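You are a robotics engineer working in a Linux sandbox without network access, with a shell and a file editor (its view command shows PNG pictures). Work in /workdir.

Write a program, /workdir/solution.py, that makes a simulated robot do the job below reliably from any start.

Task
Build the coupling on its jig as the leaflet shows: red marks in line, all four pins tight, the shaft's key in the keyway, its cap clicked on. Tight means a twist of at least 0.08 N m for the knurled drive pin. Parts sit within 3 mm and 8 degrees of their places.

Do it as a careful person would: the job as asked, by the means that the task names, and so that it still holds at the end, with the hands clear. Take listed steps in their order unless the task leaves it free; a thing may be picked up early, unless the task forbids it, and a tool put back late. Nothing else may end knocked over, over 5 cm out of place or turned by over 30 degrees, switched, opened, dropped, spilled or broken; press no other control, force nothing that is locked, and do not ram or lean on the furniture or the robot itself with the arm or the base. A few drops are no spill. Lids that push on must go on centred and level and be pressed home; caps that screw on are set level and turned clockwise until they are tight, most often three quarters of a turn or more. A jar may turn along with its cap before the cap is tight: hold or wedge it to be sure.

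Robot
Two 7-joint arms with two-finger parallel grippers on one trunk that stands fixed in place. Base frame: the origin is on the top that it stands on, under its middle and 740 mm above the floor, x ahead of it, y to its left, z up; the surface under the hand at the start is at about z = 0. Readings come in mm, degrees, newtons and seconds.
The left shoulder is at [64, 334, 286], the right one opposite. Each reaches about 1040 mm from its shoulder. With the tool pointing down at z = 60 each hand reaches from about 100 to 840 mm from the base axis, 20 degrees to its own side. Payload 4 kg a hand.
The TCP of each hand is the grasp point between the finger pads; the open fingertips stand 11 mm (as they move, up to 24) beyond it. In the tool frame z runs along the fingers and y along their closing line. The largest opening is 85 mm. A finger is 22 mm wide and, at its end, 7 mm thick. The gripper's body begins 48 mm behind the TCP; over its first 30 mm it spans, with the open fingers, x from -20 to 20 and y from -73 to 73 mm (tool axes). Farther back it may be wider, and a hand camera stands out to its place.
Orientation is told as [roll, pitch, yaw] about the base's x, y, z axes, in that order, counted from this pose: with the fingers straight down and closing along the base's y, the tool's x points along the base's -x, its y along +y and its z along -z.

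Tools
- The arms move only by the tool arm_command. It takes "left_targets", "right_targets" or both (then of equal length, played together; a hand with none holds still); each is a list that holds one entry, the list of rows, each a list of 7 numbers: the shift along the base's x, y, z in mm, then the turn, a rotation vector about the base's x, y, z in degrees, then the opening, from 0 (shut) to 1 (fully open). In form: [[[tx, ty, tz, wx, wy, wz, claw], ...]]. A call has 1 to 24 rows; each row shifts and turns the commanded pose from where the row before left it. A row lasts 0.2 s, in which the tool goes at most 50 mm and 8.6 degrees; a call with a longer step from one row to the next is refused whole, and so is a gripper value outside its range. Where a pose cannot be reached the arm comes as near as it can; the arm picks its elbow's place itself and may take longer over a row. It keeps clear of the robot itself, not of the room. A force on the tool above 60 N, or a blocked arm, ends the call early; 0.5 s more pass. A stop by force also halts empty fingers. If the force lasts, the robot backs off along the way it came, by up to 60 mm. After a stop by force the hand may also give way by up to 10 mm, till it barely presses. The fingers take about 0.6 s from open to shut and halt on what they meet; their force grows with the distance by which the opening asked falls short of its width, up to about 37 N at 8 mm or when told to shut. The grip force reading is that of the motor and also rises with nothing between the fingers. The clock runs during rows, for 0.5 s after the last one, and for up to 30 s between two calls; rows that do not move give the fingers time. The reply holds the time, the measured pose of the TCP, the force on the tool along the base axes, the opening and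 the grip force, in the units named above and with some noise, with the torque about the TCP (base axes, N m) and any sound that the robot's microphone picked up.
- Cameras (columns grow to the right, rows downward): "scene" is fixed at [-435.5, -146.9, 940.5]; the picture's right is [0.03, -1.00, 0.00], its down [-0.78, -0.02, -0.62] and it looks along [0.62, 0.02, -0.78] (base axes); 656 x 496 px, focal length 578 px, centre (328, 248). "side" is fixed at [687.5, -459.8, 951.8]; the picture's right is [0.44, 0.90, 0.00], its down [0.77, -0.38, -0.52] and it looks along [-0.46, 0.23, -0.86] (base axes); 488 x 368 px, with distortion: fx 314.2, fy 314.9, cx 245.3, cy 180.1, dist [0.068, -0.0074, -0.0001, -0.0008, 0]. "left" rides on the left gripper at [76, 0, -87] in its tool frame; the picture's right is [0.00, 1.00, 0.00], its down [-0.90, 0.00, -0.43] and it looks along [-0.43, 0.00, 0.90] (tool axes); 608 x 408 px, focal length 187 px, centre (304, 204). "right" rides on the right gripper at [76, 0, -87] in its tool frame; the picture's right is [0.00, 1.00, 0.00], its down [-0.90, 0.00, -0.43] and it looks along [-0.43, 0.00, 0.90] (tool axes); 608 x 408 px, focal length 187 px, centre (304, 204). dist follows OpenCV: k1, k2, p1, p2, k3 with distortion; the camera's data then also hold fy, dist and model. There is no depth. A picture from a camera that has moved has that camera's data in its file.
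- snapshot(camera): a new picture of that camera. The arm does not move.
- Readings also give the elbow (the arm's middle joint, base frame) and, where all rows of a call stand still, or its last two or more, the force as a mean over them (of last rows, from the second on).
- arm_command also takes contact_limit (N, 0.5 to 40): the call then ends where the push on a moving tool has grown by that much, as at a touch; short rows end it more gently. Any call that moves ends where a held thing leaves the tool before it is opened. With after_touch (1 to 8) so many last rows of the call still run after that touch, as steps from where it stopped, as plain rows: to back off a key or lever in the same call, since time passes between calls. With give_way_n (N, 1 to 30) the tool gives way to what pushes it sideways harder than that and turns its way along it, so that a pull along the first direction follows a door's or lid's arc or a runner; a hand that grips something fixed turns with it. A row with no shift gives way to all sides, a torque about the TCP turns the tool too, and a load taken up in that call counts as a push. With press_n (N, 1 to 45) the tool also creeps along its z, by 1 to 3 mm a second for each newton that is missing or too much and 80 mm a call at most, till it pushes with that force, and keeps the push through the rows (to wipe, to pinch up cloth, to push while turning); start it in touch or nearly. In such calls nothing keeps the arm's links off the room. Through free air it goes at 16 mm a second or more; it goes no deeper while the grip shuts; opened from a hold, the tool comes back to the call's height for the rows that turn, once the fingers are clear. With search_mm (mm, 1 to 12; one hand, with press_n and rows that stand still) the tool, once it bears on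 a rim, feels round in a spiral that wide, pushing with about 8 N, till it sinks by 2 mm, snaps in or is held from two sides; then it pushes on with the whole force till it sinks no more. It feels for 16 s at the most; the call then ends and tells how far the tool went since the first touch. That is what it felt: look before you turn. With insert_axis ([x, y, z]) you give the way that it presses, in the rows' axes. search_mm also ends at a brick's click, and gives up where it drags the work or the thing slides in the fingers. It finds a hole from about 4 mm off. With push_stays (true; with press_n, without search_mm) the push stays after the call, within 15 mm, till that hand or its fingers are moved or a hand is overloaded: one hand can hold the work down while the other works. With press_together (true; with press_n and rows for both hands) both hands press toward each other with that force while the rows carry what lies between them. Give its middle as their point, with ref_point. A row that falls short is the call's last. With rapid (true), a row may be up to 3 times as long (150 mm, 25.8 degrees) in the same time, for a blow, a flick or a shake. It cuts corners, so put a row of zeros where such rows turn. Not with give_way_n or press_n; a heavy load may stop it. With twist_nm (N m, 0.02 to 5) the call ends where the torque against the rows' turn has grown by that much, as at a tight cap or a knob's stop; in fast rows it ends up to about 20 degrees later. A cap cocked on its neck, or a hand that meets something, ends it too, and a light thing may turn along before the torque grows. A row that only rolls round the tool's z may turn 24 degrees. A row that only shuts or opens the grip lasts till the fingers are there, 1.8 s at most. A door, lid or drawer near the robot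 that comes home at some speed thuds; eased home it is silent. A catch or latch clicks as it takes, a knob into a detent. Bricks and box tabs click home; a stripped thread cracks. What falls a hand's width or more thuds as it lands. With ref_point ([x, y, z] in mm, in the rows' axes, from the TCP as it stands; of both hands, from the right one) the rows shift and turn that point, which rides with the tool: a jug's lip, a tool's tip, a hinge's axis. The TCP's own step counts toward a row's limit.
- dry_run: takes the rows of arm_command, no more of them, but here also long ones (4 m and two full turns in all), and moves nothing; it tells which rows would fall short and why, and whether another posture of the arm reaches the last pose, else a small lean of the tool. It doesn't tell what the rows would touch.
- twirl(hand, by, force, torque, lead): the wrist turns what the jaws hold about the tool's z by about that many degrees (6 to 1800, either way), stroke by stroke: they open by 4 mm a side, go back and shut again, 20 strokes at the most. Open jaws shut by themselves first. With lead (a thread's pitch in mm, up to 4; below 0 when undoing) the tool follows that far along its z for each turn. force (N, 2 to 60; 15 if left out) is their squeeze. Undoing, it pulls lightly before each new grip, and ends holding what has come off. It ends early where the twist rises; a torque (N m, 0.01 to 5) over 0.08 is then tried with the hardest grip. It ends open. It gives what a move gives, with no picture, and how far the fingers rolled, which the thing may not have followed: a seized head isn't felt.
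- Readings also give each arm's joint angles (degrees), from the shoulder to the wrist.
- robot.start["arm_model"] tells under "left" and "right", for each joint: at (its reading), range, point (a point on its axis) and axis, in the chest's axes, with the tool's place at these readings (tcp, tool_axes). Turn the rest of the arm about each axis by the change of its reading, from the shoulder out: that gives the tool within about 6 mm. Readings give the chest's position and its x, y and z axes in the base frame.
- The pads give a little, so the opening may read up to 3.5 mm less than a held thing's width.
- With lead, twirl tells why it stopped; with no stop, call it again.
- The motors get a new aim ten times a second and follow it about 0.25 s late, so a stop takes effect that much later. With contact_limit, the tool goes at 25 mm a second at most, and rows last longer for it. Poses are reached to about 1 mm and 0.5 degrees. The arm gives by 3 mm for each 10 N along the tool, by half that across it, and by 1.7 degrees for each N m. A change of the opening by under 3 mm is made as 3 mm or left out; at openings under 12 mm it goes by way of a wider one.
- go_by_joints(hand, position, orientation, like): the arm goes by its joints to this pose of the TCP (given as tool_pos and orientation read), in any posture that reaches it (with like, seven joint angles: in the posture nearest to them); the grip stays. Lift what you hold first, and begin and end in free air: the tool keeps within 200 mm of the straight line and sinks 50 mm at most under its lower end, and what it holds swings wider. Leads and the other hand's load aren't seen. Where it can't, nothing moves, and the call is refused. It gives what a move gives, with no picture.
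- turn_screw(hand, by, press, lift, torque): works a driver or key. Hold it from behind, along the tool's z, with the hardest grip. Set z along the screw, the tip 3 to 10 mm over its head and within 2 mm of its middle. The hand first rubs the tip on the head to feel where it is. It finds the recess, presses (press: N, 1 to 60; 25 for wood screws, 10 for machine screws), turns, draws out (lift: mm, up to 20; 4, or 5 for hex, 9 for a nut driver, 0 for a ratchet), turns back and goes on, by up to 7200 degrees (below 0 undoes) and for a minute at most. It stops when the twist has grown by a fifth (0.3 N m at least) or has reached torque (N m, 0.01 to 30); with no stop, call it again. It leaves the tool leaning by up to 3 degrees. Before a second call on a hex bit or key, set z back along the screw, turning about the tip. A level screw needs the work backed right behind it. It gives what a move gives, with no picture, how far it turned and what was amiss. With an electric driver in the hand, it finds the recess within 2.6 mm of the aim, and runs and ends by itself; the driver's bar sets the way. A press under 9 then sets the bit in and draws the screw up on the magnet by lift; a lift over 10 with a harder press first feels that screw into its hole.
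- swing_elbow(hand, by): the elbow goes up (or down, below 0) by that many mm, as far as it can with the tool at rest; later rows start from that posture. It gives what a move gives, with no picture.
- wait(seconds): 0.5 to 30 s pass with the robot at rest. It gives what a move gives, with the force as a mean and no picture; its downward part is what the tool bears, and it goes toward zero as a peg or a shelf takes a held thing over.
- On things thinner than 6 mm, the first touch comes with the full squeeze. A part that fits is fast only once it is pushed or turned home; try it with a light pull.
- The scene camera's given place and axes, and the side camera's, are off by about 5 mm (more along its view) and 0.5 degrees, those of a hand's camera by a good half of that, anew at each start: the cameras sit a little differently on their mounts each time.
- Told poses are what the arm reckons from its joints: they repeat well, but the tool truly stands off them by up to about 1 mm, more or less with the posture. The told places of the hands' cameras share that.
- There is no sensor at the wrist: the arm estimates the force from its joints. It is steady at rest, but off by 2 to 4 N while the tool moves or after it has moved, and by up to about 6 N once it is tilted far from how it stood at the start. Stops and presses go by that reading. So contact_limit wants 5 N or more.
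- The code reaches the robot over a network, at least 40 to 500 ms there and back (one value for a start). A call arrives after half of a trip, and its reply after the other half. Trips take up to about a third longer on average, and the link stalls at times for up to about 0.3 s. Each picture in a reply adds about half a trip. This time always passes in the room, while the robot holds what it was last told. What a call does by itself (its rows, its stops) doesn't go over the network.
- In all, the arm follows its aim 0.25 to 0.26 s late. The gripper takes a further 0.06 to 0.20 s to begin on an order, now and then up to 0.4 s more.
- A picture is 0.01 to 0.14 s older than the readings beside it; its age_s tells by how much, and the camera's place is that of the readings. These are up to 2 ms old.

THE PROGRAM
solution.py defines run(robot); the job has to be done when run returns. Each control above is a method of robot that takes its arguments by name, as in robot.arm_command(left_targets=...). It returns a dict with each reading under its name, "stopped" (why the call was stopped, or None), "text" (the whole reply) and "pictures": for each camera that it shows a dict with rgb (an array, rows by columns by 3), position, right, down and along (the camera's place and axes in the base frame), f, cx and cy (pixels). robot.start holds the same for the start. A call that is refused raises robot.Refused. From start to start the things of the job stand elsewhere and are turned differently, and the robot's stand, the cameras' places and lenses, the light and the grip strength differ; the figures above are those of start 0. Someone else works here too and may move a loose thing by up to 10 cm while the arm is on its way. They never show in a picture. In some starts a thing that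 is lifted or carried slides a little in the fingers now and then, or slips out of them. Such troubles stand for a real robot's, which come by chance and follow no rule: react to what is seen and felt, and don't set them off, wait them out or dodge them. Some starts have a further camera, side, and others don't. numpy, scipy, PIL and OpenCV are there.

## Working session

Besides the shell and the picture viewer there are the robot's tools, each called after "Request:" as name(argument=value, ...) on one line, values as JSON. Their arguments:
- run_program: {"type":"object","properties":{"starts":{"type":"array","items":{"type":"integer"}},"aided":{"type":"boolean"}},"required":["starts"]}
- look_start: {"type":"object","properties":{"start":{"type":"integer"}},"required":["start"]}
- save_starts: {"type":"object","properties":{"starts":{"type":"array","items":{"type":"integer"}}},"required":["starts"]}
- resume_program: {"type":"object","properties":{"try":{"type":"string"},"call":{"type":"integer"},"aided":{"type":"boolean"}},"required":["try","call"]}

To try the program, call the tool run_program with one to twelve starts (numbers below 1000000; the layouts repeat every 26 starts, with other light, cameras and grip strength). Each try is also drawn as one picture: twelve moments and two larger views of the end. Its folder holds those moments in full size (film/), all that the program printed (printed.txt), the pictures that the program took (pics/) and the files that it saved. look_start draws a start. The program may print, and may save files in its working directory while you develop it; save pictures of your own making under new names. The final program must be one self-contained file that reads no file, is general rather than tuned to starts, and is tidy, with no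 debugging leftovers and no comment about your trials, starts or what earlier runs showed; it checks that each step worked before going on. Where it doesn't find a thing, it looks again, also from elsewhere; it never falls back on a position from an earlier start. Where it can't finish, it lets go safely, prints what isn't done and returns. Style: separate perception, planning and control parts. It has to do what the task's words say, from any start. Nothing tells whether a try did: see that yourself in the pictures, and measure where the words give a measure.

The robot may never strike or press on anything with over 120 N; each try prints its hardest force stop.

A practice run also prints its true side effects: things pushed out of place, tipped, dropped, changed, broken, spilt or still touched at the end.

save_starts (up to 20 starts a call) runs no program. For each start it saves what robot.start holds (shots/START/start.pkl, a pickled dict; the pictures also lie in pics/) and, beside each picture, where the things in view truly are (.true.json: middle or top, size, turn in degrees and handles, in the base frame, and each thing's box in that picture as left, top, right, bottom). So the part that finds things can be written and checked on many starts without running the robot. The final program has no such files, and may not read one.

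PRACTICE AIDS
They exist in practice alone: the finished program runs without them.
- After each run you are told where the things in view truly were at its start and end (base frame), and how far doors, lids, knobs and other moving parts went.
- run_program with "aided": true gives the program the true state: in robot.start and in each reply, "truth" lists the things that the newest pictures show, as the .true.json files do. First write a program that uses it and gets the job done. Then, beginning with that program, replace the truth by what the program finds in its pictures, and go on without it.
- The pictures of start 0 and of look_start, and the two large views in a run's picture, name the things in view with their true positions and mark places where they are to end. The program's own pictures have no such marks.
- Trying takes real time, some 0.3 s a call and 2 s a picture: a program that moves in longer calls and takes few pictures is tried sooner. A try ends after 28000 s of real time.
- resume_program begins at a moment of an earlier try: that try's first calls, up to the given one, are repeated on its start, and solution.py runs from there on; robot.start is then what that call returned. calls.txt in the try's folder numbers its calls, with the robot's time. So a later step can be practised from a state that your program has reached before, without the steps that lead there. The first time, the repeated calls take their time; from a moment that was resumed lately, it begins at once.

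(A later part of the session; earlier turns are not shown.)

```bash
cd /workdir && cat src/60_control.py
```

```text
# ======================================================================================
# Control
# ======================================================================================

class Trouble(Exception):
    """A step did not go as planned."""


class Arms:
    """Moves the arms, keeps their last readings and takes pictures."""

    BUMPS = ("passed its limit", "was blocked", "leant on")

    def __init__(self, robot, planner):
        self.robot, self.planner = robot, planner
        self.reading = robot.start
        self.opening = {side: FULL_OPENING for side in SIDES}
        self.load = {side: np.zeros((0, 4)) for side in SIDES}
        self.resting = set()
        self.sounds = []
        self.camera_fix = {side: np.eye(4) for side in SIDES}

    def call(self, control, **arguments):
        self.reading = getattr(self.robot, control)(**arguments)
        self.sounds += [line for line in self.reading["text"].splitlines() if line.startswith("heard")]
        for side in SIDES:
            self.planner.joints[side] = np.array(self.reading[f"{side}_joint angles"], float)
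        return self.reading

    def check_for_bump(self):
        if any(words in self.reading["text"] for words in self.BUMPS):
            self.planner.leeway = min(self.planner.leeway + 8.0, 16.0)
            raise Trouble("an arm ran into something")

    def pose(self, side):
        axes = Rotation.from_euler("xyz", self.reading[f"{side}_orientation"], degrees=True).as_matrix()
        return make_pose(self.reading[f"{side}_tool_pos"], axes @ TOOL_DOWN)

    def width(self, side):
        return self.reading[f"{side}_grip_width"]

    def spheres(self, side):
        return np.vstack([hand_spheres(self.width(side)), self.load[side]])

    def view_of(self, camera, picture):
        view = View(camera, picture, self.planner.robot_spheres({side: self.spheres(side) for side in SIDES}))
        view.pose = view.told @ self.camera_fix.get(camera, np.eye(4))
        if self.planner.station.leaflet is not None:
            view.hide_block(self.planner.leaflet(5.0))
        return view

    def look(self, camera):
        return self.view_of(camera, self.robot.snapshot(camera=camera)["pictures"][camera])

    def rows(self, side, steps, **options):
        """Plays steps of (shift, turn) until one of them is stopped."""
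        claw = self.opening[side] / FULL_OPENING
        rows = [[*map(float, step), claw] for step in steps]
        for first in range(0, len(rows), 24):
            if self.call("arm_command", **{f"{side}_targets": [rows[first:first + 24]]}, **options)["stopped"]:
                break

    def move(self, side, target, speed=100.0, **options):
        """A straight move that starts and ends gently."""
        pose = self.pose(side)
        step = np.concatenate([target[:3, 3] - pose[:3, 3], turn_between(pose, target)])
        count = int(max(np.linalg.norm(step[:3]) / (0.2 * speed), np.linalg.norm(step[3:]) / 5.0)) + 2
        shares = np.linspace(0, 1, count + 1)
        shares = np.diff(shares - 0.5 * np.sin(2 * np.pi * shares) / (2 * np.pi))
        self.rows(side, [*(shares[:, None] * step), np.zeros(6)], **options)
        self.check_for_bump()

    def settle(self, side, target):
        """Takes out what is left between the tool and a pose that it has just gone to."""
        pose = self.pose(side)
        shift, turn = target[:3, 3] - pose[:3, 3], turn_between(pose, target)
        if np.linalg.norm(shift) > 0.6 or np.linalg.norm(turn) > 0.5:
            self.move(side, target, 25.0)

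    def feel_toward(self, side, target, speed=25.0, limit=7.0):
        """Goes toward a pose until something is touched; tells how far short of it the tool is.

        The force reading drifts while the arm moves, so a first stop is tried once more, a little harder."""
        for force in (limit, limit + 4.0):
            self.move(side, target, speed, contact_limit=force)
            short = np.linalg.norm(target[:3, 3] - self.pose(side)[:3, 3])
            if short < 2.5 or self.width(side) < 2.0:
                break
        return short

    def set_opening(self, side, opening):
        self.opening[side] = float(np.clip(opening, 0.0, FULL_OPENING))
        self.rows(side, np.zeros((2, 6)))

    def find_way(self, side, start, goal):
        """The postures that lead from one to another with the most clearance to be had, or None."""
        hand, load = hand_spheres(self.width(side)), self.load[side]
        searches = (PathSearch(self.planner, side, start, goal, hand, load, clearance).find()
                    for clearance in ((9.0, 4.0) if len(load) else (20.0, 10.0, 4.0)))
        return next((path for path in searches if path is not None), None)

    def travel(self, side, goal, path=None):
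        """Takes the arm through free air to a posture, the other arm having made room."""
        self.rest(other_side(side))
        self.resting.discard(side)
        self._travel_alone(side, goal, path)

    def rest(self, side):
        if side not in self.resting:
            self._travel_alone(side, self.planner.rest[side])
            self.resting.add(side)

    def _travel_alone(self, side, goal, path=None):
        for _ in range(3):
            path = path or self.find_way(side, self.planner.joints[side], goal)
            if path is not None and all(self._swing(side, joints) for joints in path):
                return
            path = None
        raise Trouble(f"no clear way for the {side} arm")

    def _swing(self, side, joints, halvings=3):
        """One straight joint move, taken in halves where the robot refuses it whole."""
        pose = self.planner.models[side].forward(joints)
        angles = Rotation.from_matrix(pose[:3, :3] @ TOOL_DOWN).as_euler("xyz", degrees=True)
        try:
            self.call("go_by_joints", hand=side, position=pose[:3, 3].tolist(), orientation=angles.tolist(),
                      like=joints.tolist())
        except self.robot.Refused:
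            middle = (self.planner.joints[side] + joints) / 2
            return halvings > 0 and all(self._swing(side, goal, halvings - 1) for goal in (middle, joints))
        self.check_for_bump()
        if self.reading["stopped"]:
            raise Trouble(f"the {side} arm was stopped on its way: {self.reading['stopped']}")
        return True
```

```bash
cd /workdir && cat src/70_look.py
```

```text
class Eyes:
    """Carries the hand cameras about and keeps what is known of the station up to date."""

    SURVEYS = (grid([-110, 130], [-400, -140, 120, 380], [0]), grid([-190, 10, 210], [-520, -260, 0, 260, 520], [0]))
    SURVEY_AIM = (35, 0, 230)
    # Views of the jig as (turn about it, distance, lean).
    ROUND_TRIP = ((-135, 85, 0), (-45, 85, 0), (0, 85, 45), (0, 220, 0), (45, 85, 0), (135, 85, 0), (135, 85, -30))

    def __init__(self, arms):
        self.arms, self.planner, self.station = arms, arms.planner, arms.planner.station
        self.jig_as_seen = {}
        self.finds = []  # the spots where searches have ended

    def find_station(self):
        """Finds the jig, the leaflet and the wall; the hands turn to look about if that is needed."""
        arms, station = self.arms, self.station
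        views = [arms.view_of(camera, picture) for camera, picture in arms.reading["pictures"].items()]
        sweeps = {side: 80.0 * np.sign(self.planner.joints[side][6] * self.planner.models[side].signs[6]) for side in SIDES}
        for least, rise in ((0.45, 40.0), (0.45, 0.0), (0.25, 0.0), (0.25, None)):
            jig_score, jig = find_jig(views)
            leaflet_score, leaflet = find_leaflet(views, jig)
            if min(jig_score, leaflet_score) > least:
                station.jig, station.leaflet, station.wall = jig, leaflet, find_back_wall(views, jig)
                return
            for side in SIDES if rise is not None else ():
                arms.move(side, shifted(arms.pose(side), rise * UP))
                pose = arms.pose(side)
                arms.move(side, make_pose(pose[:3, 3], spin(2, sweeps[side]) @ pose[:3, :3]))
                views.append(arms.look(side))
        raise Trouble("the jig was not found")

    def viewpoint(self, target, aim, sides=SIDES, heading=None, lean=0.0):
        ways = [self.planner.viewpoint(side, target, aim, self.arms.spheres(side), heading, lean) for side in sides]
        return min(filter(None, ways), key=lambda way: way.cost, default=None)

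    def look_from(self, way):
        self.arms.travel(way.side, way.joints)
        return self.arms.look(way.side)

    def calibrate(self, side):
        """Finds how the hand camera truly sits, by looking at the jig from all round."""
        top, views = self.station.jig[:3, 3] + JIG_TOP * UP, []
        heading = azimuth_of(top - self.planner.models[side].base)
        for turn, distance, lean in self.ROUND_TRIP:
            way = self.viewpoint(top, (0, 0, distance), [side], heading + turn, lean)
            if way:
                views.append(self.look_from(way))
        fix, jig, match = calibrate_camera(views, self.station.jig)
        if len(views) < 3 or match < 0.4:
            raise Trouble(f"the {side} camera did not make out the jig")
        self.arms.camera_fix[side] = fix
        self.station.jig = self.jig_as_seen[side] = jig
        return views

    def survey(self, targets):
        """Both arms look over their share of these places."""
        shares, views = {side: [] for side in SIDES}, []
        for target in targets:
            way = self.viewpoint(target, self.SURVEY_AIM)
            if way:
                shares[way.side].append(target)
        for side in sorted(SIDES, key=lambda s: np.linalg.norm(self.planner.models[s].base - self.station.jig[:3, 3])):
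            if side not in self.jig_as_seen:
                views += self.calibrate(side)
            while shares[side]:
                here = self.arms.pose(side)[:3, 3]
                shares[side].sort(key=lambda target: -np.linalg.norm(target - here))
                way = self.viewpoint(shares[side].pop(), self.SURVEY_AIM, [side])
                if way:
                    views.append(self.look_from(way))
        return views

    def take_stock(self):
        """Lists the loose parts, looking from more places if some are not seen at first."""
        station, views = self.station, []
        for targets in self.SURVEYS:
            views += self.survey(apply(station.jig, targets))
            found = list_parts(views, station)
            if len(found) == sum(kind.count for kind in KINDS):
                break
        station.parts = [part for part in found if in_the_open(station, part)]
        for part in found:
            if not in_the_open(station, part) and not self.inspect(part.kind, part.middle):
                station.lost.append(part)
        for kind in KINDS:
            unseen = kind.count - sum(part.kind is kind for part in found)
            station.lost += [Part(kind, station.jig) for _ in range(unseen)]
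        station.surveyed = True

    def look_round(self, target, distance, sides=SIDES):
        """Views of a point from all sides, from as near as there is room, by one arm as far as it can."""
        views = []
        for heading in (0.0, 90.0, 180.0, 270.0):
            ways = (self.viewpoint(target, (0, 0, distance + more), sides, heading, -10.0) for more in (0.0, 40.0, 100.0))
            way = next(filter(None, ways), None)
            if way:
                views.append(self.look_from(way))
                sides = [way.side]
        return views

    def inspect(self, kind, place):
        """Looks closely for a part that lies about a place in any way, and lists it; tells whether it is there."""
        views = self.look_round(place * (1, 1, 0) + 12.0 * UP, 90.0 + kind.radius)
        return (self.list_stray(views, kind, fit_stray, place * (1, 1, 0) + 26.0 * UP, (24.0, 24.0, 24.0))
                or kind in (SHAFT, SPIGOT) and self.list_stray(views, kind, fit_standing, place))

    def list_stray(self, views, kind, finder, *where):
        station, solids = self.station, self.planner.known_solids() + self.planner.columns + [FLOOR]
        sureness, part = finder(views, kind, *where, solids) if views else (0.0, None)
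        if sureness < 0.2:
            return False
        if kind is SHAFT and part.lying:
            part = max(part, part.reversed(), key=lambda end: key_step(views, end))
        elif kind is SHAFT:
            turn_to_key(views, part, solids)
        if in_the_open(station, part):
            settle_stray(views, part, solids)
        station.parts.append(part)
        return True

    def list_seated(self, views, kind):
        """Lists a part that has dropped into a free seat of its own; tells whether there is one."""
        for place in self.station.free_places(kind) if views else ():
            part = Part(kind, seated_pose(self.jig_as_seen[views[0].name], kind, place))
            if shows_in_seat(views, part, self.planner.known_solids(), 0.42):
                part.fitted = kind is not CAP and (kind is not FLANGE or self.marks_in_line(views, part))
                self.station.parts.append(part)
                return True
        return False

    def check_seat(self, side, part):
        """Looks at a part that this arm has just put in its seat; one that does not show there counts as lost."""
        views = self.look_round(self.station.coupling_top(), 110.0, [side])
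        if views and not shows_in_seat(views, part, self.planner.known_solids([part]), 0.33):
            self.station.lost.append(part)
            raise Trouble(f"the {part.kind.name} does not show in its seat")

    def search(self, lost):
        """Looks for a part near where it was last seen, on the coupling, and then all over the bench.

        A spot where two searches have ended already is passed over: what shows there may be something else."""
        station, kind, views = self.station, lost.kind, []
        tried = [spot for spot in self.finds if sum(np.linalg.norm(spot - other) < 15.0 for other in self.finds) > 1]
        last, top = lost.middle * (1, 1, 0), station.coupling_top()
        close = self.look_round(top, 110.0) if np.linalg.norm((last - top)[:2]) < 150.0 else []
        if self.list_seated(close, kind):
            return True
        rounds = [(260.0, last + circle(90.0, 0.0, 4)), *((800.0, apply(station.jig, t)) for t in self.SURVEYS)]
        for half_size, targets in rounds:
            views += [hide_listed(view, station) for view in self.survey(targets)]
            for spot in unexplained_spots(views, station, kind, last, half_size, tried) if views else ():
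                tried.append(spot)
                if self.inspect(kind, spot):
                    self.finds.append(spot)
                    return True
            level = station.jig[:3, 3] + (JIG_TOP + (SEATS[FLANGE][0] + FLANGE.length) * (kind is SHAFT)) * UP
            if kind in (SPIGOT, SHAFT) and self.list_stray(close, kind, fit_on_metal, level):
                return True
            if self.list_stray(close, kind, fit_stray, top, (60.0, 60.0, 36.0)):
                return True
            close = []
        self.finds.clear()
        return False

    def find_lost(self):
        station = self.station
        while station.lost:
            station.parts = [part for part in station.parts if part is not station.lost[0]]
            station.surveyed = False
            found = self.search(station.lost[0])
            station.surveyed = True
            print(f"The {station.lost.pop(0).kind.name} was {'found again' if found else 'not found'}.")

    def confirm(self, side, part):
        """Sets a loose part's pose by a close look, which it gives."""
        station, view, solids = self.station, self.arms.look(side), self.planner.bench_solids([part])
        seen = Part(part.kind, part.pose)
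        share = refine_part([view], seen, solids)
        if share < 0.55 and not part.at_rest and shows_colours(view, part):
            return view
        if share < 0.55:
            others = [other for other in station.parts if other is not part]
            for _, near in find_parts([view], station, part.middle, 130, 1.5, [part.kind], 0.25):
                if in_the_open(station, near) and not any(overlap(near, other) for other in others):
                    near_share = refine_part([view], near, solids)
                    if near_share > share + 0.1:
                        share, seen = near_share, near
        if share < 0.36:
            station.lost.append(part)
            raise Trouble(f"the {part.kind.name} is not where it was")
        part.pose = seen.pose
        return view

    def study_key(self, shaft):
        """Walks round the standing shaft until its key faces the camera; tells whether the key was seen."""
        heading, seen = None, False
        for _ in range(8):
            way = self.viewpoint(shaft.middle - 24.0 * UP, (0, 0, 125), heading=heading, lean=-15.0)
            if way is None:
                break
            self.arms.travel(way.side, way.joints)
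            view = self.confirm(way.side, shaft)
            camera = azimuth_of(view.pose[:3, 3] - shaft.middle)
            if turn_to_key([view], shaft, self.planner.bench_solids([shaft])):
                heading = azimuth_of(shaft.pose[:3, 0])
                if seen or abs(wrap(camera - heading)) < 30.0:
                    return True
                seen = True
            elif seen:
                break
            else:
                heading = (camera if heading is None else heading) + 70.0
        return seen

    def marks_in_line(self, views, flange):
        """Sets the seated flange's turn by its red mark and its holes; tells whether it is in line with the jig's mark."""
        marked = Part(FLANGE, flange.pose)
        if turn_to_mark(views, marked) > 0.3:
            flange.pose = marked.pose
        refine_part(views, flange, [])
        return abs(wrap(azimuth_of(flange.pose[:3, 0]) - azimuth_of(self.station.jig[:3, 0]))) < 4.0

    def see_coupling(self, side):
        """The jig's frame as this arm's camera finds it now; once the flange is on, its holes are what counts."""
        view = self.arms.look(side)
        solids = [solid for part in self.station.fitted() if part.kind is not FLANGE for solid in part_solids(part, 0.5)]
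        jig = self.jig_as_seen[side]
        for flange in self.station.fitted(FLANGE):
            free = len(self.station.fitted(PIN)) < 2  # pins hide its holes, but hold it in line with the jig
            guess = make_pose((*jig[:2, 3], flange.pose[2, 3]), (flange.pose if free else self.station.jig)[:3, :3])
            _, pose = fit_edges([view], FLANGE, guess, solids, 2.0, 15.0 * free)
            share, pose = polish([view], FLANGE, pose, solids, upright(pose[:3, 3]), [0, 1, 2] + [5] * free, (2.5, 2.0, 1.25))
            if share < 0.3:
                self.station.lost.append(flange)
                raise Trouble("the flange does not seem to sit as it did")
            flange.pose = shifted(pose, (guess[2, 3] - pose[2, 3]) * UP) if share > 0.4 else guess
            return shifted(flange.pose, -flange.pose[2, 3] * UP)
        share, pose = fit_edges([view], JIG, jig, solids, 2.0, 2.5)
        self.jig_as_seen[side] = pose if share > 0.4 else jig
        return self.jig_as_seen[side]
```

```bash
cd /workdir && cat src/80_job.py
```

```text
class Hands:
    """The handling of one part at a time: picking it up, fitting it, and putting it back if that fails."""

    TIGHTENING_TORQUE = 0.15
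    THREAD_TURN = 900.0  # a pin turns at least so far before it is home
    STROKES = (60.0, 24.0)  # the shorter one is for tight spots
    KEY_TURNS = (4.0, -4.0, 8.0, -8.0, 12.0, -12.0)
    TWIRL_TIPS = JIG_TOP + 42.2  # the fingertips' height on a pin's head: just above the hub

    def __init__(self, arms, eyes):
        self.arms, self.eyes, self.planner, self.station = arms, eyes, arms.planner, arms.planner.station

    # ---- picking up

    def aim_at(self, transfer):
        """Brings the hand near the part and looks. Gives the pose to grasp it from, or None if it has moved."""
        part, planned = transfer.part, Part(transfer.part.kind, transfer.start)
        self.arms.set_opening(transfer.side, transfer.opening)
        self.arms.travel(transfer.side, transfer.pick.joints)
        self.eyes.confirm(transfer.side, part)
        if np.linalg.norm(part.middle - planned.middle) > 4.0 or np.linalg.norm(turn_between(planned.pose, part.pose)) > 8.0:
            return None
        return part.pose @ np.linalg.inv(planned.pose) @ transfer.pick.poses[3]

    def grasp(self, transfer, grasp):
        """Takes hold of the part; gives its pose in the hand, where the jaws have centred it."""
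        arms, side, part = self.arms, transfer.side, transfer.part
        arms.move(side, backed_off(grasp, 30.0))
        arms.settle(side, backed_off(grasp, 30.0))
        if arms.feel_toward(side, grasp) < 2.5:
            arms.settle(side, grasp)
            arms.set_opening(side, 0.0)
            if self.holding(transfer):
                hold = np.linalg.inv(arms.pose(side)) @ part.pose
                return shifted(hold, (0.0, -apply(np.linalg.inv(arms.pose(side)), [grasp[:3, 3]])[0, 1], 0.0))
            arms.set_opening(side, transfer.opening)
        else:
            self.planner.touches.append(part.middle)
        arms.move(side, backed_off(grasp, LOOK_DISTANCE))
        if not part.at_rest:
            self.station.lost.append(part)
        raise Trouble(f"the hand did not get hold of the {part.kind.name}")

    def holding(self, transfer):
        return -3.5 < self.arms.width(transfer.side) - transfer.width < 2.5

    def keep(self, transfer):
        if not self.holding(transfer):
            raise Trouble(f"the {transfer.part.kind.name} slipped in the fingers")

    # ---- putting down

    def let_go(self, transfer):
        arms, side = self.arms, transfer.side
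        arms.set_opening(side, min(arms.width(side), transfer.width + 3.0) + RELEASE_PLAY)
        arms.load[side] = np.zeros((0, 4))
        arms.move(side, backed_off(arms.pose(side), 50.0))

    def set_down(self, transfer, target):
        arms, side = self.arms, transfer.side
        arms.feel_toward(side, shifted(target, 12.0 * UP))
        arms.feel_toward(side, shifted(target, -0.5 * UP), 10.0, 6.0)
        if arms.width(side) < 4.0:
            raise Trouble(f"the {transfer.part.kind.name} slipped out of the hand")
        self.let_go(transfer)

    def insert(self, transfer, target):
        """Lowers the part into its seat, feeling for the hole if it meets the rim and for the keyway if its key rests."""
        arms, side, seat = self.arms, transfer.side, transfer.seat
        depth = seat.entry - seat.short
        above = shifted(target, (depth + 4.0) * UP)

        def height():
            self.keep(transfer)
            return arms.pose(side)[2, 3] - target[2, 3]

        if arms.feel_toward(side, above) < 2.5:
            arms.settle(side, above)
            self.keep(transfer)
            arms.feel_toward(side, shifted(target, -0.7 * UP), 10.0, 6.0)
        for _ in range(2):
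            for turn in self.KEY_TURNS if transfer.part.kind is SHAFT else ():
                if depth - 8.0 < height() < depth - 2.0:
                    turned = slid(target, (0.0, 0.0, turn), seat.pose)
                    arms.move(side, shifted(turned, (height() + 1.0) * UP), 10.0)
                    arms.feel_toward(side, shifted(turned, -0.7 * UP), 10.0, 6.0)
            if 2.5 < height() < depth + 6.0:
                arms.rows(side, np.zeros((8, 6)), press_n=9.0, insert_axis=[0, 0, -1], search_mm=5.0)
        if not -5.0 < height() < min(depth / 2, 8.0):
            arms.move(side, shifted(arms.pose(side), (depth + HOVER_HEIGHT - height()) * UP), 40.0)
            raise Trouble(f"the {transfer.part.kind.name} did not go in")

    def click_on(self, side):
        """Presses the cap, which sits on the shaft, until it is heard to snap."""
        arms, start = self.arms, self.arms.pose(side)
        for depth in (5.0, 8.0, 11.0, None):
            if any("snap" in sound for sound in arms.sounds):
                push = max(arms.reading[f"{side}_wrist_force"][2] - 3.0, 0.0)
                arms.move(side, shifted(arms.pose(side), 0.3 * push * UP), 10.0)
                return
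            if depth:
                arms.move(side, shifted(start, -depth * UP), 5.0, contact_limit=32.0)
        arms.move(side, shifted(start, (SEATS[CAP][1] + HOVER_HEIGHT) * UP), 40.0)
        raise Trouble("the cap did not click")

    def fit(self, transfer, hold, place):
        """Puts the held part, which hovers over its seat, into it."""
        arms, side, part = self.arms, transfer.side, transfer.part
        base = self.eyes.see_coupling(side)
        seat = seat_on(base, part.kind, place)
        axes = base[:3, :3] @ self.station.jig[:3, :3].T @ transfer.place.poses[2][:3, :3]
        arms.sounds.clear()
        self.insert(transfer, make_pose(seat.pose[:3, 3] + seat.short * UP - axes @ hold[:3, 3], axes))
        if part.kind is CAP:
            self.click_on(side)
        self.let_go(transfer)
        part.pose = seated_pose(base, part.kind, place)
        part.fitted = part.kind is not FLANGE or self.eyes.marks_in_line([arms.look(side)], part)

    # ---- whole moves

    def carry_out(self, transfer, place=None):
        """Takes a part to a spot on the bench, or to that place on the jig."""
        arms, side, part = self.arms, transfer.side, transfer.part
        grasp = self.aim_at(transfer)
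        if grasp is None:
            return
        hold = self.grasp(transfer, grasp)
        self.station.parts.remove(part)
        arms.load[side] = part_spheres(part.kind, hold)
        lifted = shifted(grasp, transfer.pick.poses[5][:3, 3] - transfer.pick.poses[4][:3, 3])
        posture, _ = self.planner.models[side].follow(self.planner.joints[side], lifted)
        path = arms.find_way(side, posture, transfer.place.joints)
        if path is None:
            self.let_go(transfer)
            self.station.parts.append(part)
            raise Trouble(f"no clear way to carry the {part.kind.name}")
        try:
            arms.move(side, lifted)
            self.keep(transfer)
            arms.travel(side, transfer.place.joints, path)
            self.keep(transfer)
            if transfer.seat.on_bench:
                self.set_down(transfer, transfer.place.poses[2])
                part.pose = transfer.end
            else:
                self.fit(transfer, hold, place)
        except Exception:
            self.take_back(transfer, hold, posture, grasp)
            raise
        self.station.parts.append(part)
        if part.fitted:
            self.eyes.check_seat(side, part)

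    def take_back(self, transfer, hold, posture, grasp):
        """After a mishap: puts the part back where it was picked up, or else notes where it left the hand."""
        arms, side, part = self.arms, transfer.side, transfer.part
        arms.call("wait", seconds=0.5)
        if arms.width(side) > 4.0:
            with suppress(Trouble):
                arms.travel(side, posture)
                self.set_down(transfer, grasp)
                self.station.parts.append(part)
                return
        if arms.width(side) > 4.0:
            lowest = (apply(arms.pose(side), arms.spheres(side)[:, :3])[:, 2] - arms.spheres(side)[:, 3]).min()
            with suppress(Trouble):
                arms.feel_toward(side, shifted(arms.pose(side), -lowest * UP))
        self.station.lost.append(Part(part.kind, arms.pose(side) @ hold))
        self.let_go(transfer)

    def drag(self, drag):
        """Slides a part along the bench; where it then lies has to be looked for."""
        arms, side, poses = self.arms, drag.way.side, drag.way.poses
        arms.set_opening(side, drag.opening)
        arms.travel(side, drag.way.joints)
        self.station.lost.append(drag.part)
        arms.settle(side, poses[0])
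        if arms.feel_toward(side, poses[2]) < 4.0:
            arms.set_opening(side, 0.0 if drag.squeeze else drag.opening)
            arms.feel_toward(side, poses[4], 25.0, 12.0)
            arms.set_opening(side, drag.opening)
        else:
            self.planner.touches.append(drag.part.middle)
        arms.move(side, backed_off(arms.pose(side), 45.0))

    def stance_at(self, pin, stroke):
        """The best way for an arm to take a pin's head from above with room to roll by a stroke, or None."""
        width = 2 * PIN.radius
        grips = tool_pose((*pin.pose[:2, 3], self.TWIRL_TIPS + fingertip_reach(width)), np.arange(0.0, 360.0, 7.5))
        hand = hand_spheres(width + 10.0)
        swept = np.vstack([np.column_stack([hand[:, :3] @ turn.T, hand[:, 3]])
                           for turn in spin(2, np.linspace(-10.0, stroke + 5.0, 6))])
        poses = np.stack([backed_off(grips, 50.0), grips], 1)
        ways = [way for side in SIDES for way in self.planner.reach(side, poses, [hand, swept], [])]
        return min(ways, key=lambda way: way.cost + (way.joints[6] / 100) ** 2, default=None)

    def tighten(self, pin):
        """Turns a pin that stands in its hole until it is tight."""
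        arms, width = self.arms, 2 * PIN.radius
        for stroke in self.STROKES:
            way = self.stance_at(pin, stroke)
            if way:
                break
        else:
            raise Trouble("a pin is out of reach")
        side = way.side
        arms.set_opening(side, width + 10.0)
        arms.travel(side, way.joints)
        flange = Post(self.station.jig[:3, 3], FLANGE_RADIUS, JIG_TOP + 21.0, 0.0)
        share, pose = fit_edges([arms.look(side)], PIN, pin.pose, [flange], 3.0)
        if share > 0.3:
            pin.pose = pose
        tight = self.screw_in(side, pin, make_pose((*pin.pose[:2, 3], way.poses[1][2, 3]), way.poses[1][:3, :3]), stroke)
        arms.set_opening(side, width + 10.0)
        arms.move(side, backed_off(arms.pose(side), 50.0))
        if not tight:
            raise Trouble("a pin did not come tight")
        pin.pose = shifted(pin.pose, -SEATS[PIN][2] * UP)

    def screw_in(self, side, pin, grip, stroke):
        """Twirls a pin; tells whether its thread has run out and the twist reaches the torque on grip after grip."""
        arms, stops = self.arms, 0
        for _ in range(int(2400 / stroke)):
            if arms.feel_toward(side, grip) > 2.5:
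                break
            squeeze = 15 if pin.turned < 1.3 * self.THREAD_TURN else 30  # a light grip slips round a pin that is home
            reading = arms.call("twirl", hand=side, by=stroke, force=squeeze, torque=self.TIGHTENING_TORQUE)
            pin.turned += reading["fingers rolled"]
            if reading["stopped"] and "torque" not in reading["stopped"]:
                break
            stops = stops + 1 if reading["stopped"] else 0
            if stops >= (2 if pin.turned > self.THREAD_TURN else 5):
                return True
        return False


class Job:
    """The leaflet's steps in their order, each tried again after a fresh look if it goes wrong."""

    def __init__(self, robot):
        self.station = Station()
        self.planner = Planner(robot.start, self.station)
        self.transfers = TransferPlanner(self.planner)
        self.arms = Arms(robot, self.planner)
        self.eyes = Eyes(self.arms)
        self.hands = Hands(self.arms, self.eyes)
        self.steps = [("find the jig", self.find_jig),
                      ("find the parts", self.eyes.take_stock),
                      ("make room", self.make_room),
                      *((f"put in bush {k}", self.fit, BUSH, k) for k in (1, 2, 3, 4)),
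                      ("put in the spigot", self.fit, SPIGOT),
                      ("put on the spacer", self.fit, SPACER),
                      ("put on the flange, red marks in line", self.fit, FLANGE),
                      *((f"put in pin {k}", self.fit, PIN, k) for k in (1, 2, 3, 4)),
                      *((f"tighten pin {k}", self.tighten, k) for k in (1, 2, 3, 4)),
                      ("put in the shaft, key in the keyway", self.fit, SHAFT),
                      ("click on the cap", self.fit, CAP)]

    def find_jig(self):
        self.eyes.find_station()
        self.planner.choose_rest()

    def make_room(self):
        """Brings into the open what is propped up, or what the hands could not get at beside the finished coupling."""
        for kind in (PIN, SHAFT, CAP) * 2:
            self.eyes.find_lost()
            for part in [p for p in self.station.loose(kind) if not p.at_rest or self.transfers.hemmed_in(p)]:
                transfer = self.transfers.aside(part)
                if transfer:
                    self.attempt("make room", self.carry_out, transfer, times=1)

    def fit(self, kind, number=1):
        """Goes on until so many parts of a kind are on the jig."""
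        station = self.station
        for _ in range(12):
            self.eyes.find_lost()
            if len(station.fitted(kind)) >= number:
                return
            if kind in (PIN, SHAFT, CAP):
                self.fit(FLANGE)
            parts, place = station.loose(kind), station.free_places(kind)[0]
            if not parts:
                station.lost.append(Part(kind, station.jig))
                raise Trouble(f"no {kind.name} is in sight")
            known = kind is not SHAFT or not parts[0].at_rest or self.eyes.study_key(parts[0])
            transfer = self.transfers.choose(parts, seat_on(station.jig, kind, place), lambda part: known and part.at_rest)
            transfer = transfer or self.transfers.clearing(parts[0])
            if transfer:
                self.carry_out(transfer, place)
            else:
                self.draw_out(parts[0])
        raise Trouble(f"the {kind.name} did not get to its place")

    def carry_out(self, transfer, place=None):
        try:
            self.hands.carry_out(transfer, place)
        except Trouble:
            self.transfers.failed_grasps.append(transfer.pick.poses[3])
            raise

    def draw_out(self, part):
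        drag = self.transfers.dragging(part)
        if drag is None:
            self.station.lost.append(part)
            self.planner.touches.clear()
            raise Trouble(f"no way to bring a {part.kind.name} to its place")
        self.hands.drag(drag)

    def tighten(self, number):
        self.hands.tighten(self.station.fitted(PIN)[number - 1])

    def attempt(self, name, action, *arguments, times=10):
        """Tries an action until it works, and says each time what went wrong; tells whether it did work."""
        for _ in range(times):
            try:
                action(*arguments)
                return True
            except Exception as trouble:
                print(f"{name}: {trouble}")
        return False

    def run(self):
        while self.steps and self.attempt(*self.steps[0]):
            self.steps.pop(0)
        for side in sorted(self.planner.rest, key=self.arms.resting.__contains__):
            self.attempt(f"clear the {side} hand", self.arms.rest, side)
        print("Not done: " + "; ".join(step[0] for step in self.steps) if self.steps else "The coupling is built.")


def run(robot):
    Job(robot).run()
```

```bash
cd /workdir && cat src/55_grasp.py
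```

```text
@dataclass
class Grip:
    """One way of holding a part, with the tool poses that hold it so."""
    poses: np.ndarray
    width: float
    cost: float
    firm: bool = True  # good enough to fit the part with


@dataclass
class Transfer:
    part: Part
    seat: Seat
    pick: Reach  # the look, two poses on the way in, the grasp open and shut, two poses on the way up
    place: Reach  # the hover, half way down, the release, two poses on the way out
    start: np.ndarray  # the part's pose that this was planned for
    width: float
    opening: float
    cost: float

    @property
    def side(self):
        return self.pick.side

    @property
    def end(self):
        """The part's pose when the hand lets go of it."""
        return self.place.poses[2] @ np.linalg.inv(self.pick.poses[4]) @ self.start


@dataclass
class Drag:
    part: Part
    way: Reach  # two poses on the way in, the grasp, half way along, the release, a pose on the way out
    opening: float
    squeeze: bool  # if not, one finger pushes the part and the other keeps it from rolling away
    cost: float


LOOK_DISTANCE = 60.0
HOVER_HEIGHT = 16.0
LIFT_HEIGHT = 20.0
RELEASE_PLAY = 9.0


def pad_poses(point, depth, width, headings, lean):
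    """Tool poses with level jaws that reach so deep below a point, the pads bearing there as broadly as they can."""
    sine, cosine = abs(np.sin(np.radians(lean))), np.cos(np.radians(lean))
    aside = max(0.0, FINGER_HALF_WIDTH - depth / max(2 * sine, 1e-6))
    back = (depth - (FINGER_HALF_WIDTH - aside) * sine) / cosine
    poses = tool_pose((0, 0, 0), np.asarray(headings, float), lean)
    poses[:, :3, 3] = point - apply(poses, [(-np.sign(lean) * aside, 0.0, fingertip_reach(width) - back)])[:, 0]
    return poses


def standing_grips(part):
    """From above, round whichever end is up; last, aslant and so shallow that the part can be laid down."""
    kind, inverted = part.kind, part.tilt > 90.0
    frame = (part.reversed() if inverted else part).pose
    depth = min(kind.grip_depth / 2, 12.0)
    along = kind.length - kind.grip_depth + depth
    width = 2 * kind.radius_at(kind.length - along if inverted else along)
    headings = np.arange(0.0, 360.0, 7.5)
    grips = [Grip(frame @ pad_poses(along * UP, depth, width, headings, lean), width, abs(lean) / 8)
             for lean in (0, 12, -12, 18, -18, -21, 25, -24, 31, -31, 38, -38, 50, 62)]
    if kind.length > kind.radius:
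        aslant = pad_poses((max(kind.length - 11.0, 18.5), 0, 0), kind.radius - 2.0, width, [180], 45)
        grips.append(Grip(frame @ upright((0, 0, 0), headings) @ make_pose(axes=spin(1, -90.0)) @ aslant, width, 8.0))
    return [grip for grip in grips if grip.width < FULL_OPENING]


def lying_grips(part):
    """Across the part near its top end; then, only to bring it into the open, elsewhere along it or by its ends."""
    kind, axis = part.kind, part.pose[:3, 2]
    level = make_pose(part.point(0.0), spin(2, azimuth_of(axis)) @ spin(1, part.tilt - 90.0))
    depth, top = min(kind.radius - 2.0, 10.5), max(kind.length - 11.0, 13.5)
    stances = [(0.0, 180, 45), (0.2, 180, 35), (0.5, 180, 55), (0.6, 180, 22), (0.8, 0, -18), (1.0, 0, 0), (1.6, 180, 0),
               (2.0, 0, 22), (2.0, 180, -18), (2.5, 0, 45), (3.0, 0, 60)]
    places = [(0.0, top, depth), (1.0, top + 5.0, depth - 2.0), (2.0, top + 11.0, depth - 2.0)]
    if kind.length > 40.0:
        places += [(2.5, 18.0, 3.0), (3.0, 8.0, 3.0), (3.5, 0.0, 3.0)]
    grips = []
    for place_cost, along, reach in places:
        width = 2 * kind.radius_at(along + FINGER_HALF_WIDTH - 4.0)
        grips += [Grip(level @ pad_poses((along, 0, 0), reach, width, [heading], lean), width, place_cost + cost,
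                       firm=place_cost < 1.5) for cost, heading, lean in stances]
    for aside, lean in grid([0, -4, 4, -7, 7], [0, 15, -15, 30, 45]):
        poses = pad_poses((kind.length / 2, aside, 0), 3.0 + abs(lean) / 15, kind.length, [90, -90], lean)
        if abs(aside) < 5.0 or lean == 0:
            grips += [Grip(level @ pose[None], kind.length, 2.0 + abs(aside) / 5 + abs(lean) / 20, False) for pose in poses]
    return [grip for grip in grips if grip.width < FULL_OPENING]


def grips_for(part):
    return lying_grips(part) if part.lying else standing_grips(part)


def loose_grips(part):
    """Tool poses that straddle a part any way at all; their costs; whether they reach low enough to squeeze it."""
    kind, poses, costs, low = part.kind, [], [], []
    headings = np.arange(0.0, 360.0, 15.0)
    skews = np.abs(np.sin(np.radians(2.0 * (headings - azimuth_of(part.pose[:3, 2]))))) * part.lying
    for along in np.linspace(6.0, kind.length - 6.0, max(3, int(kind.length / 15))):
        point, radius = part.point(along), kind.radius_at(along)
        for below, lean in grid([0.7, 0.2, -0.15, -0.45], [0, 20, -20, 35, -35, 50, -50, 62, 72]):
            poses.append(pad_poses(point + (4.0 - below * radius) * UP, 4.0, 2 * radius, headings, lean))
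            costs.append(1.5 * skews + abs(lean) / 40 + 3.0 * (0.7 - below) + (below < 0.0) * abs(along - kind.balance) / 4)
            low += [below > 0.0] * len(headings)
    return np.vstack(poses), np.concatenate(costs), np.array(low)


def seated_poses(seat, kind, hold):
    """All poses that count as that seat. A part that is to lie is rolled so that the hand is above it."""
    part = Part(kind, shifted(seat.pose, seat.short * UP))
    if part.lying:
        part.pose = part.pose @ upright((0, 0, 0), -azimuth_of(-hold[2, :3]))
    turns = np.arange(-seat.freedom, seat.freedom + 1.0, 15.0)
    return slid(part.pose, grid([0], [0], turns), upright(part.middle))


class TransferPlanner:
    """Chooses the arm, the grip and the postures that take a part to a seat."""

    PLAYS = ((20.0, 0.0), (12.0, 0.5), (7.0, 1.5), (4.5, 3.0))  # how much wider than the part the jaws open, and its cost
    AWKWARD = 6.5  # a transfer that costs more is better done in two

    def __init__(self, planner):
        self.planner, self.station = planner, planner.station
        self.failed_grasps = []
        self.known_picks = {}

    def lift_of(self, part):
        """The shift that takes a part clear of what it lies in or against, and out from under the jig's flange."""
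        spheres = part_spheres(part.kind, part.pose)
        outward = (spheres[:, :3] - self.station.jig[:3, 3]) * (1, 1, 0)
        under = FLANGE_RADIUS + 8.0 + spheres[:, 3] - np.linalg.norm(outward, axis=1)
        aside = max(under.max(), 0.0) * unit(outward[under.argmax()]) * (part.middle[2] < JIG_TOP - 15.0)
        shifts = aside + (LIFT_HEIGHT + np.arange(0.0, 70.0, 5.0))[:, None] * UP
        gaps = least_gap(self.planner.bench_solids([part]), spheres[:, :3] + shifts[:, None], spheres[:, 3])
        return shifts[np.argmax(gaps > -2.0)]

    def picks(self, side, part, grip, opening):
        key = side, grip.poses.tobytes(), opening
        if key not in self.known_picks:
            lift = self.lift_of(part)
            poses = np.stack([*(backed_off(grip.poses, d) for d in (LOOK_DISTANCE, 30.0, 12.0, 0.0)), grip.poses,
                              shifted(grip.poses, lift), shifted(grip.poses, lift + 30.0 * UP)], 1)
            spheres = [hand_spheres(opening)] * 4 + [hand_spheres(grip.width)] * 3
            on_key = ramp(np.abs(grip.poses[:, :3, 1] @ part.pose[:3, 0]), 0.25, 0.7)
            costs = 4.0 * on_key * (part.kind is SHAFT and not part.lying)
            for failed in self.failed_grasps:
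                alike = np.abs((grip.poses[:, :3, :3] * failed[:3, :3]).sum(1)).min(-1) > 0.9
                costs += 4.0 * alike * (np.linalg.norm(grip.poses[:, :3, 3] - failed[:3, 3], axis=-1) < 8.0)
            self.known_picks[key] = self.planner.reach(side, poses, spheres, self.planner.solids_round(part), costs, 60)
        return self.known_picks[key]

    def places(self, side, part, seat, tools, hold, width, origins):
        hover = seat.entry - seat.short + (LIFT_HEIGHT if seat.on_bench else HOVER_HEIGHT)
        poses = np.stack([shifted(tools, hover * UP), shifted(tools, hover / 2 * UP), tools,
                          backed_off(tools, 20.0), backed_off(tools, 50.0)], 1)
        loaded = np.vstack([hand_spheres(width), part_spheres(part.kind, hold)])
        spheres = [loaded, hand_spheres(width)] + [hand_spheres(width + RELEASE_PLAY)] * 3
        return self.planner.reach(side, poses, spheres, self.planner.bench_solids([part]), 0.0, 60, origins)

    def options(self, part, seat):
        """The transfers in one grip, as a stream in the order of the grips' costs."""
        steepest = 13.0 if not (part.lying or seat.on_bench) else 85.0
        trials = [(grip.cost + cost, grip, play) for grip in grips_for(part)
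                  for play, cost in self.PLAYS if grip.firm or Part(part.kind, seat.pose).lying or not part.lying]
        for cost, grip, play in sorted(trials, key=lambda trial: trial[0]):
            holds = np.linalg.inv(grip.poses) @ part.pose
            tool = seated_poses(seat, part.kind, holds[0])[0] @ np.linalg.inv(holds[0])
            if -tool[2, 2] > np.cos(np.radians(steepest)):
                opening = min(grip.width + play, FULL_OPENING)
                yield cost, [Transfer(part, seat, pick, place, part.pose, grip.width, opening, cost + pick.cost + place.cost)
                             for side in SIDES for pick, place in self._paired(side, part, seat, grip, opening, holds)]

    def _paired(self, side, part, seat, grip, opening, holds):
        picks = self.picks(side, part, grip, opening)
        if not picks:
            return []
        hold = holds[picks[0].index]
        targets = seated_poses(seat, part.kind, hold)
        if len(targets) > 1:
            places = self.places(side, part, seat, targets @ np.linalg.inv(hold), hold, grip.width, picks[0].joints)
            return [(picks[0], place) for place in places[:1]]
        tools = targets[0] @ np.linalg.inv(holds[[pick.index for pick in picks]])
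        places = self.places(side, part, seat, tools, hold, grip.width, [pick.joints for pick in picks])
        return [(picks[place.index], place) for place in places]

    def direct(self, part, seat):
        """The best transfer in one grip, or None."""
        best = None
        for cost, transfers in self.options(part, seat):
            best = cheapest([best, *transfers])
            if best and best.cost < cost + 2.4:
                break
        return best

    def rate_spots(self, part, spots):
        """For places on the bench, how ill they suit the two arms, and whether the part has room there."""
        planner = self.planner
        solids = planner.bench_solids([part]) + planner.furniture() + MAST
        room = least_gap(solids, spots[:, None] + 5 * UP, np.zeros(1), 200.0) - max(part.kind.radius, 25.0)
        spans = np.array([np.linalg.norm(spots - model.base, axis=1) for model in planner.models.values()])
        costs = (((spans - 470) / 200) ** 4).sum(0) + 3 * np.maximum(0, 1 - room / 60) ** 2
        return costs, (room > 15) & (spans.min(0) > 150)

    def free_spots(self, part):
        """Clear places on the bench, the best first."""
        spots = apply(self.station.jig, grid(np.arange(-200, 201, 20), np.arange(-400, 401, 20), [0]))
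        costs, clear = self.rate_spots(part, spots)
        chosen = []
        for k in np.argsort(costs + np.linalg.norm(spots - part.middle, axis=1) / 300.0):
            if clear[k] and all(np.linalg.norm(spots[k] - spot) > 70 for spot in chosen):
                chosen.append(spots[k])
        return chosen[:10]

    def cost_after(self, first, seat):
        """What it would cost to take a part on to a seat from where a transfer leaves it."""
        first.part.pose = first.end
        second = self.direct(first.part, seat)
        first.part.pose = first.start
        return second.cost if second else np.inf

    def staged(self, part, seat, most):
        """A transfer to a spot on the bench from which the part goes to its seat, each costing less than most; or None."""
        for spot in self.free_spots(part):
            first = self.direct(part, Seat(resting_pose(part.kind, spot, 0.0), on_bench=True))
            if first and first.cost < most and self.cost_after(first, seat) < most:
                return first
        return None

    def laid_down(self, part):
        """A transfer that lays the part on its side in the open, in such a way that it can be stood up there; or None."""
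        for spot in self.free_spots(part):
            stand = Seat(resting_pose(part.kind, spot, 0.0), on_bench=True)
            for turn in (0.0, 90.0, -90.0, 180.0):
                pose = lying_pose(part.kind, spot + part.kind.radius * UP, azimuth_of(spot - self.station.jig[:3, 3]) + turn)
                first = self.direct(part, Seat(pose, freedom=30.0, on_bench=True))
                if first and np.isfinite(self.cost_after(first, stand)):
                    return first
        return None

    def either_end(self, part, plan):
        """What a plan gives for the part, or for it end for end where that makes no difference."""
        transfer = plan(part)
        if part.kind.reversible and part.lying and (transfer is None or transfer.cost > self.AWKWARD):
            part.pose = part.reversed().pose
            transfer = cheapest([transfer, plan(part)])
            part.pose = transfer.start if transfer else part.pose
        return transfer

    def hemmed_in(self, part):
        """Whether the hand would find no room at the part once the flange and the pins are on the jig."""
        station, listed = self.station, self.station.parts
        station.parts = [Part(kind, seat_on(station.jig, kind, place).pose) for kind in (FLANGE, PIN)
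                         for place in station.free_places(kind)]
        self.known_picks = {}
        room = any(self.picks(side, part, grip, grip.width + 12.0) for grip in grips_for(part) for side in SIDES)
        station.parts, self.known_picks = listed, {}
        return not room

    def choose(self, parts, seat, ready):
        """How one of the parts gets to the seat, or at least nearer to it; None if there is no way."""
        self.known_picks = {}
        strays = [part for part in parts if not ready(part)]
        best = cheapest(self.direct(part, seat) for part in parts if ready(part))
        if best and best.cost < self.AWKWARD and not strays:
            return best
        most = best.cost - 2.0 if best and not strays else np.inf
        plans = [(part, lambda p: self.staged(p, seat, most)) for part in strays or parts]
        plans += [(part, self.laid_down) for part in strays if part.kind not in (FLANGE, PIN)]
        return next(filter(None, (self.either_end(part, plan) for part, plan in plans)), best)

    def aside(self, part):
        """A transfer that brings a part into the open, or None."""
        seat = seat_on(self.station.jig, part.kind, self.station.free_places(part.kind)[0])
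        return self.choose([part], seat, lambda _: False)

    def clearing(self, part):
        """A transfer that takes away another loose part which is in the hand's way to this one, or None."""
        def gap(other):
            return least_gap(part_solids(other), part_spheres(part.kind, part.pose)[None, :, :3], part.kind.radius)[0]

        neighbours = sorted((other for other in self.station.loose() if other is not part and gap(other) < 35.0), key=gap)
        return next(filter(None, map(self.aside, neighbours)), None)

    def slides(self, part):
        """The level shifts that a part is free to make, with their costs."""
        shifts = np.vstack([circle(distance, 0.0, 16) for distance in (25.0, 50.0, 80.0)])
        spheres = part_spheres(part.kind, part.pose)
        swept = spheres[:, :3] + np.linspace(0.0, 1.0, 9)[:, None, None, None] * shifts[:, None]
        gaps = each_gap(self.planner.known_solids([part]) + [self.planner.leaflet(0.0)], swept, spheres[:, 3], 0.0)
        shifts = shifts[(gaps >= gaps[:, :1] - 1.5).all((0, 1))]
        ends = (part.middle + shifts) * (1, 1, 0)
        costs = self.rate_spots(part, ends)[0] + 20.0 * self.station.brink(ends) ** 2
        return shifts, costs + np.linalg.norm(shifts, axis=1) / 100.0

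    def dragging(self, part):
        """For a part that no proper grip reaches: how a hand can slide it toward the open, or None."""
        planner, solids = self.planner, self.planner.solids_round(part)
        (grips, grip_costs, low), (shifts, shift_costs) = loose_grips(part), self.slides(part)
        entries = np.stack([backed_off(grips, distance) for distance in (45.0, 15.0, 0.0)], 1)
        drags = []
        for play in (8.0, 18.0, 34.0) if part.kind is not FLANGE else ():
            opening = 2 * part.kind.radius + play
            hand = hand_spheres(opening)
            fitting = np.flatnonzero((planner.hand_gap(entries, hand, part_solids(part, 1.5)) >= 0.0).all(-1))
            for side in SIDES:
                ways = planner.reach(side, entries[fitting], [hand] * 3, solids, grip_costs[fitting])[:30]
                rows, moves = np.int32(grid([fitting[way.index] for way in ways], range(len(shifts)))).T
                sideways = np.abs((shifts[moves] * grips[rows, :3, 1]).sum(-1))
                useful = low[rows] | (sideways > np.maximum(0.8 * np.linalg.norm(shifts[moves], axis=-1), play))
                rows, moves = rows[useful], moves[useful]
                ends = shifted(grips[rows], shifts[moves])
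                exits = np.stack([shifted(grips[rows], shifts[moves] / 2), ends, backed_off(ends, 45.0)], 1)
                ways = planner.reach(side, np.concatenate([entries[rows], exits], 1), [hand] * 6, solids,
                                     grip_costs[rows] + shift_costs[moves] + ~low[rows] * play / 8)
                drags += [Drag(part, way, opening, low[rows[way.index]], way.cost) for way in ways[:1]]
        return cheapest(drags)


def cheapest(ways):
    return min(filter(None, ways), key=lambda way: way.cost, default=None)
```

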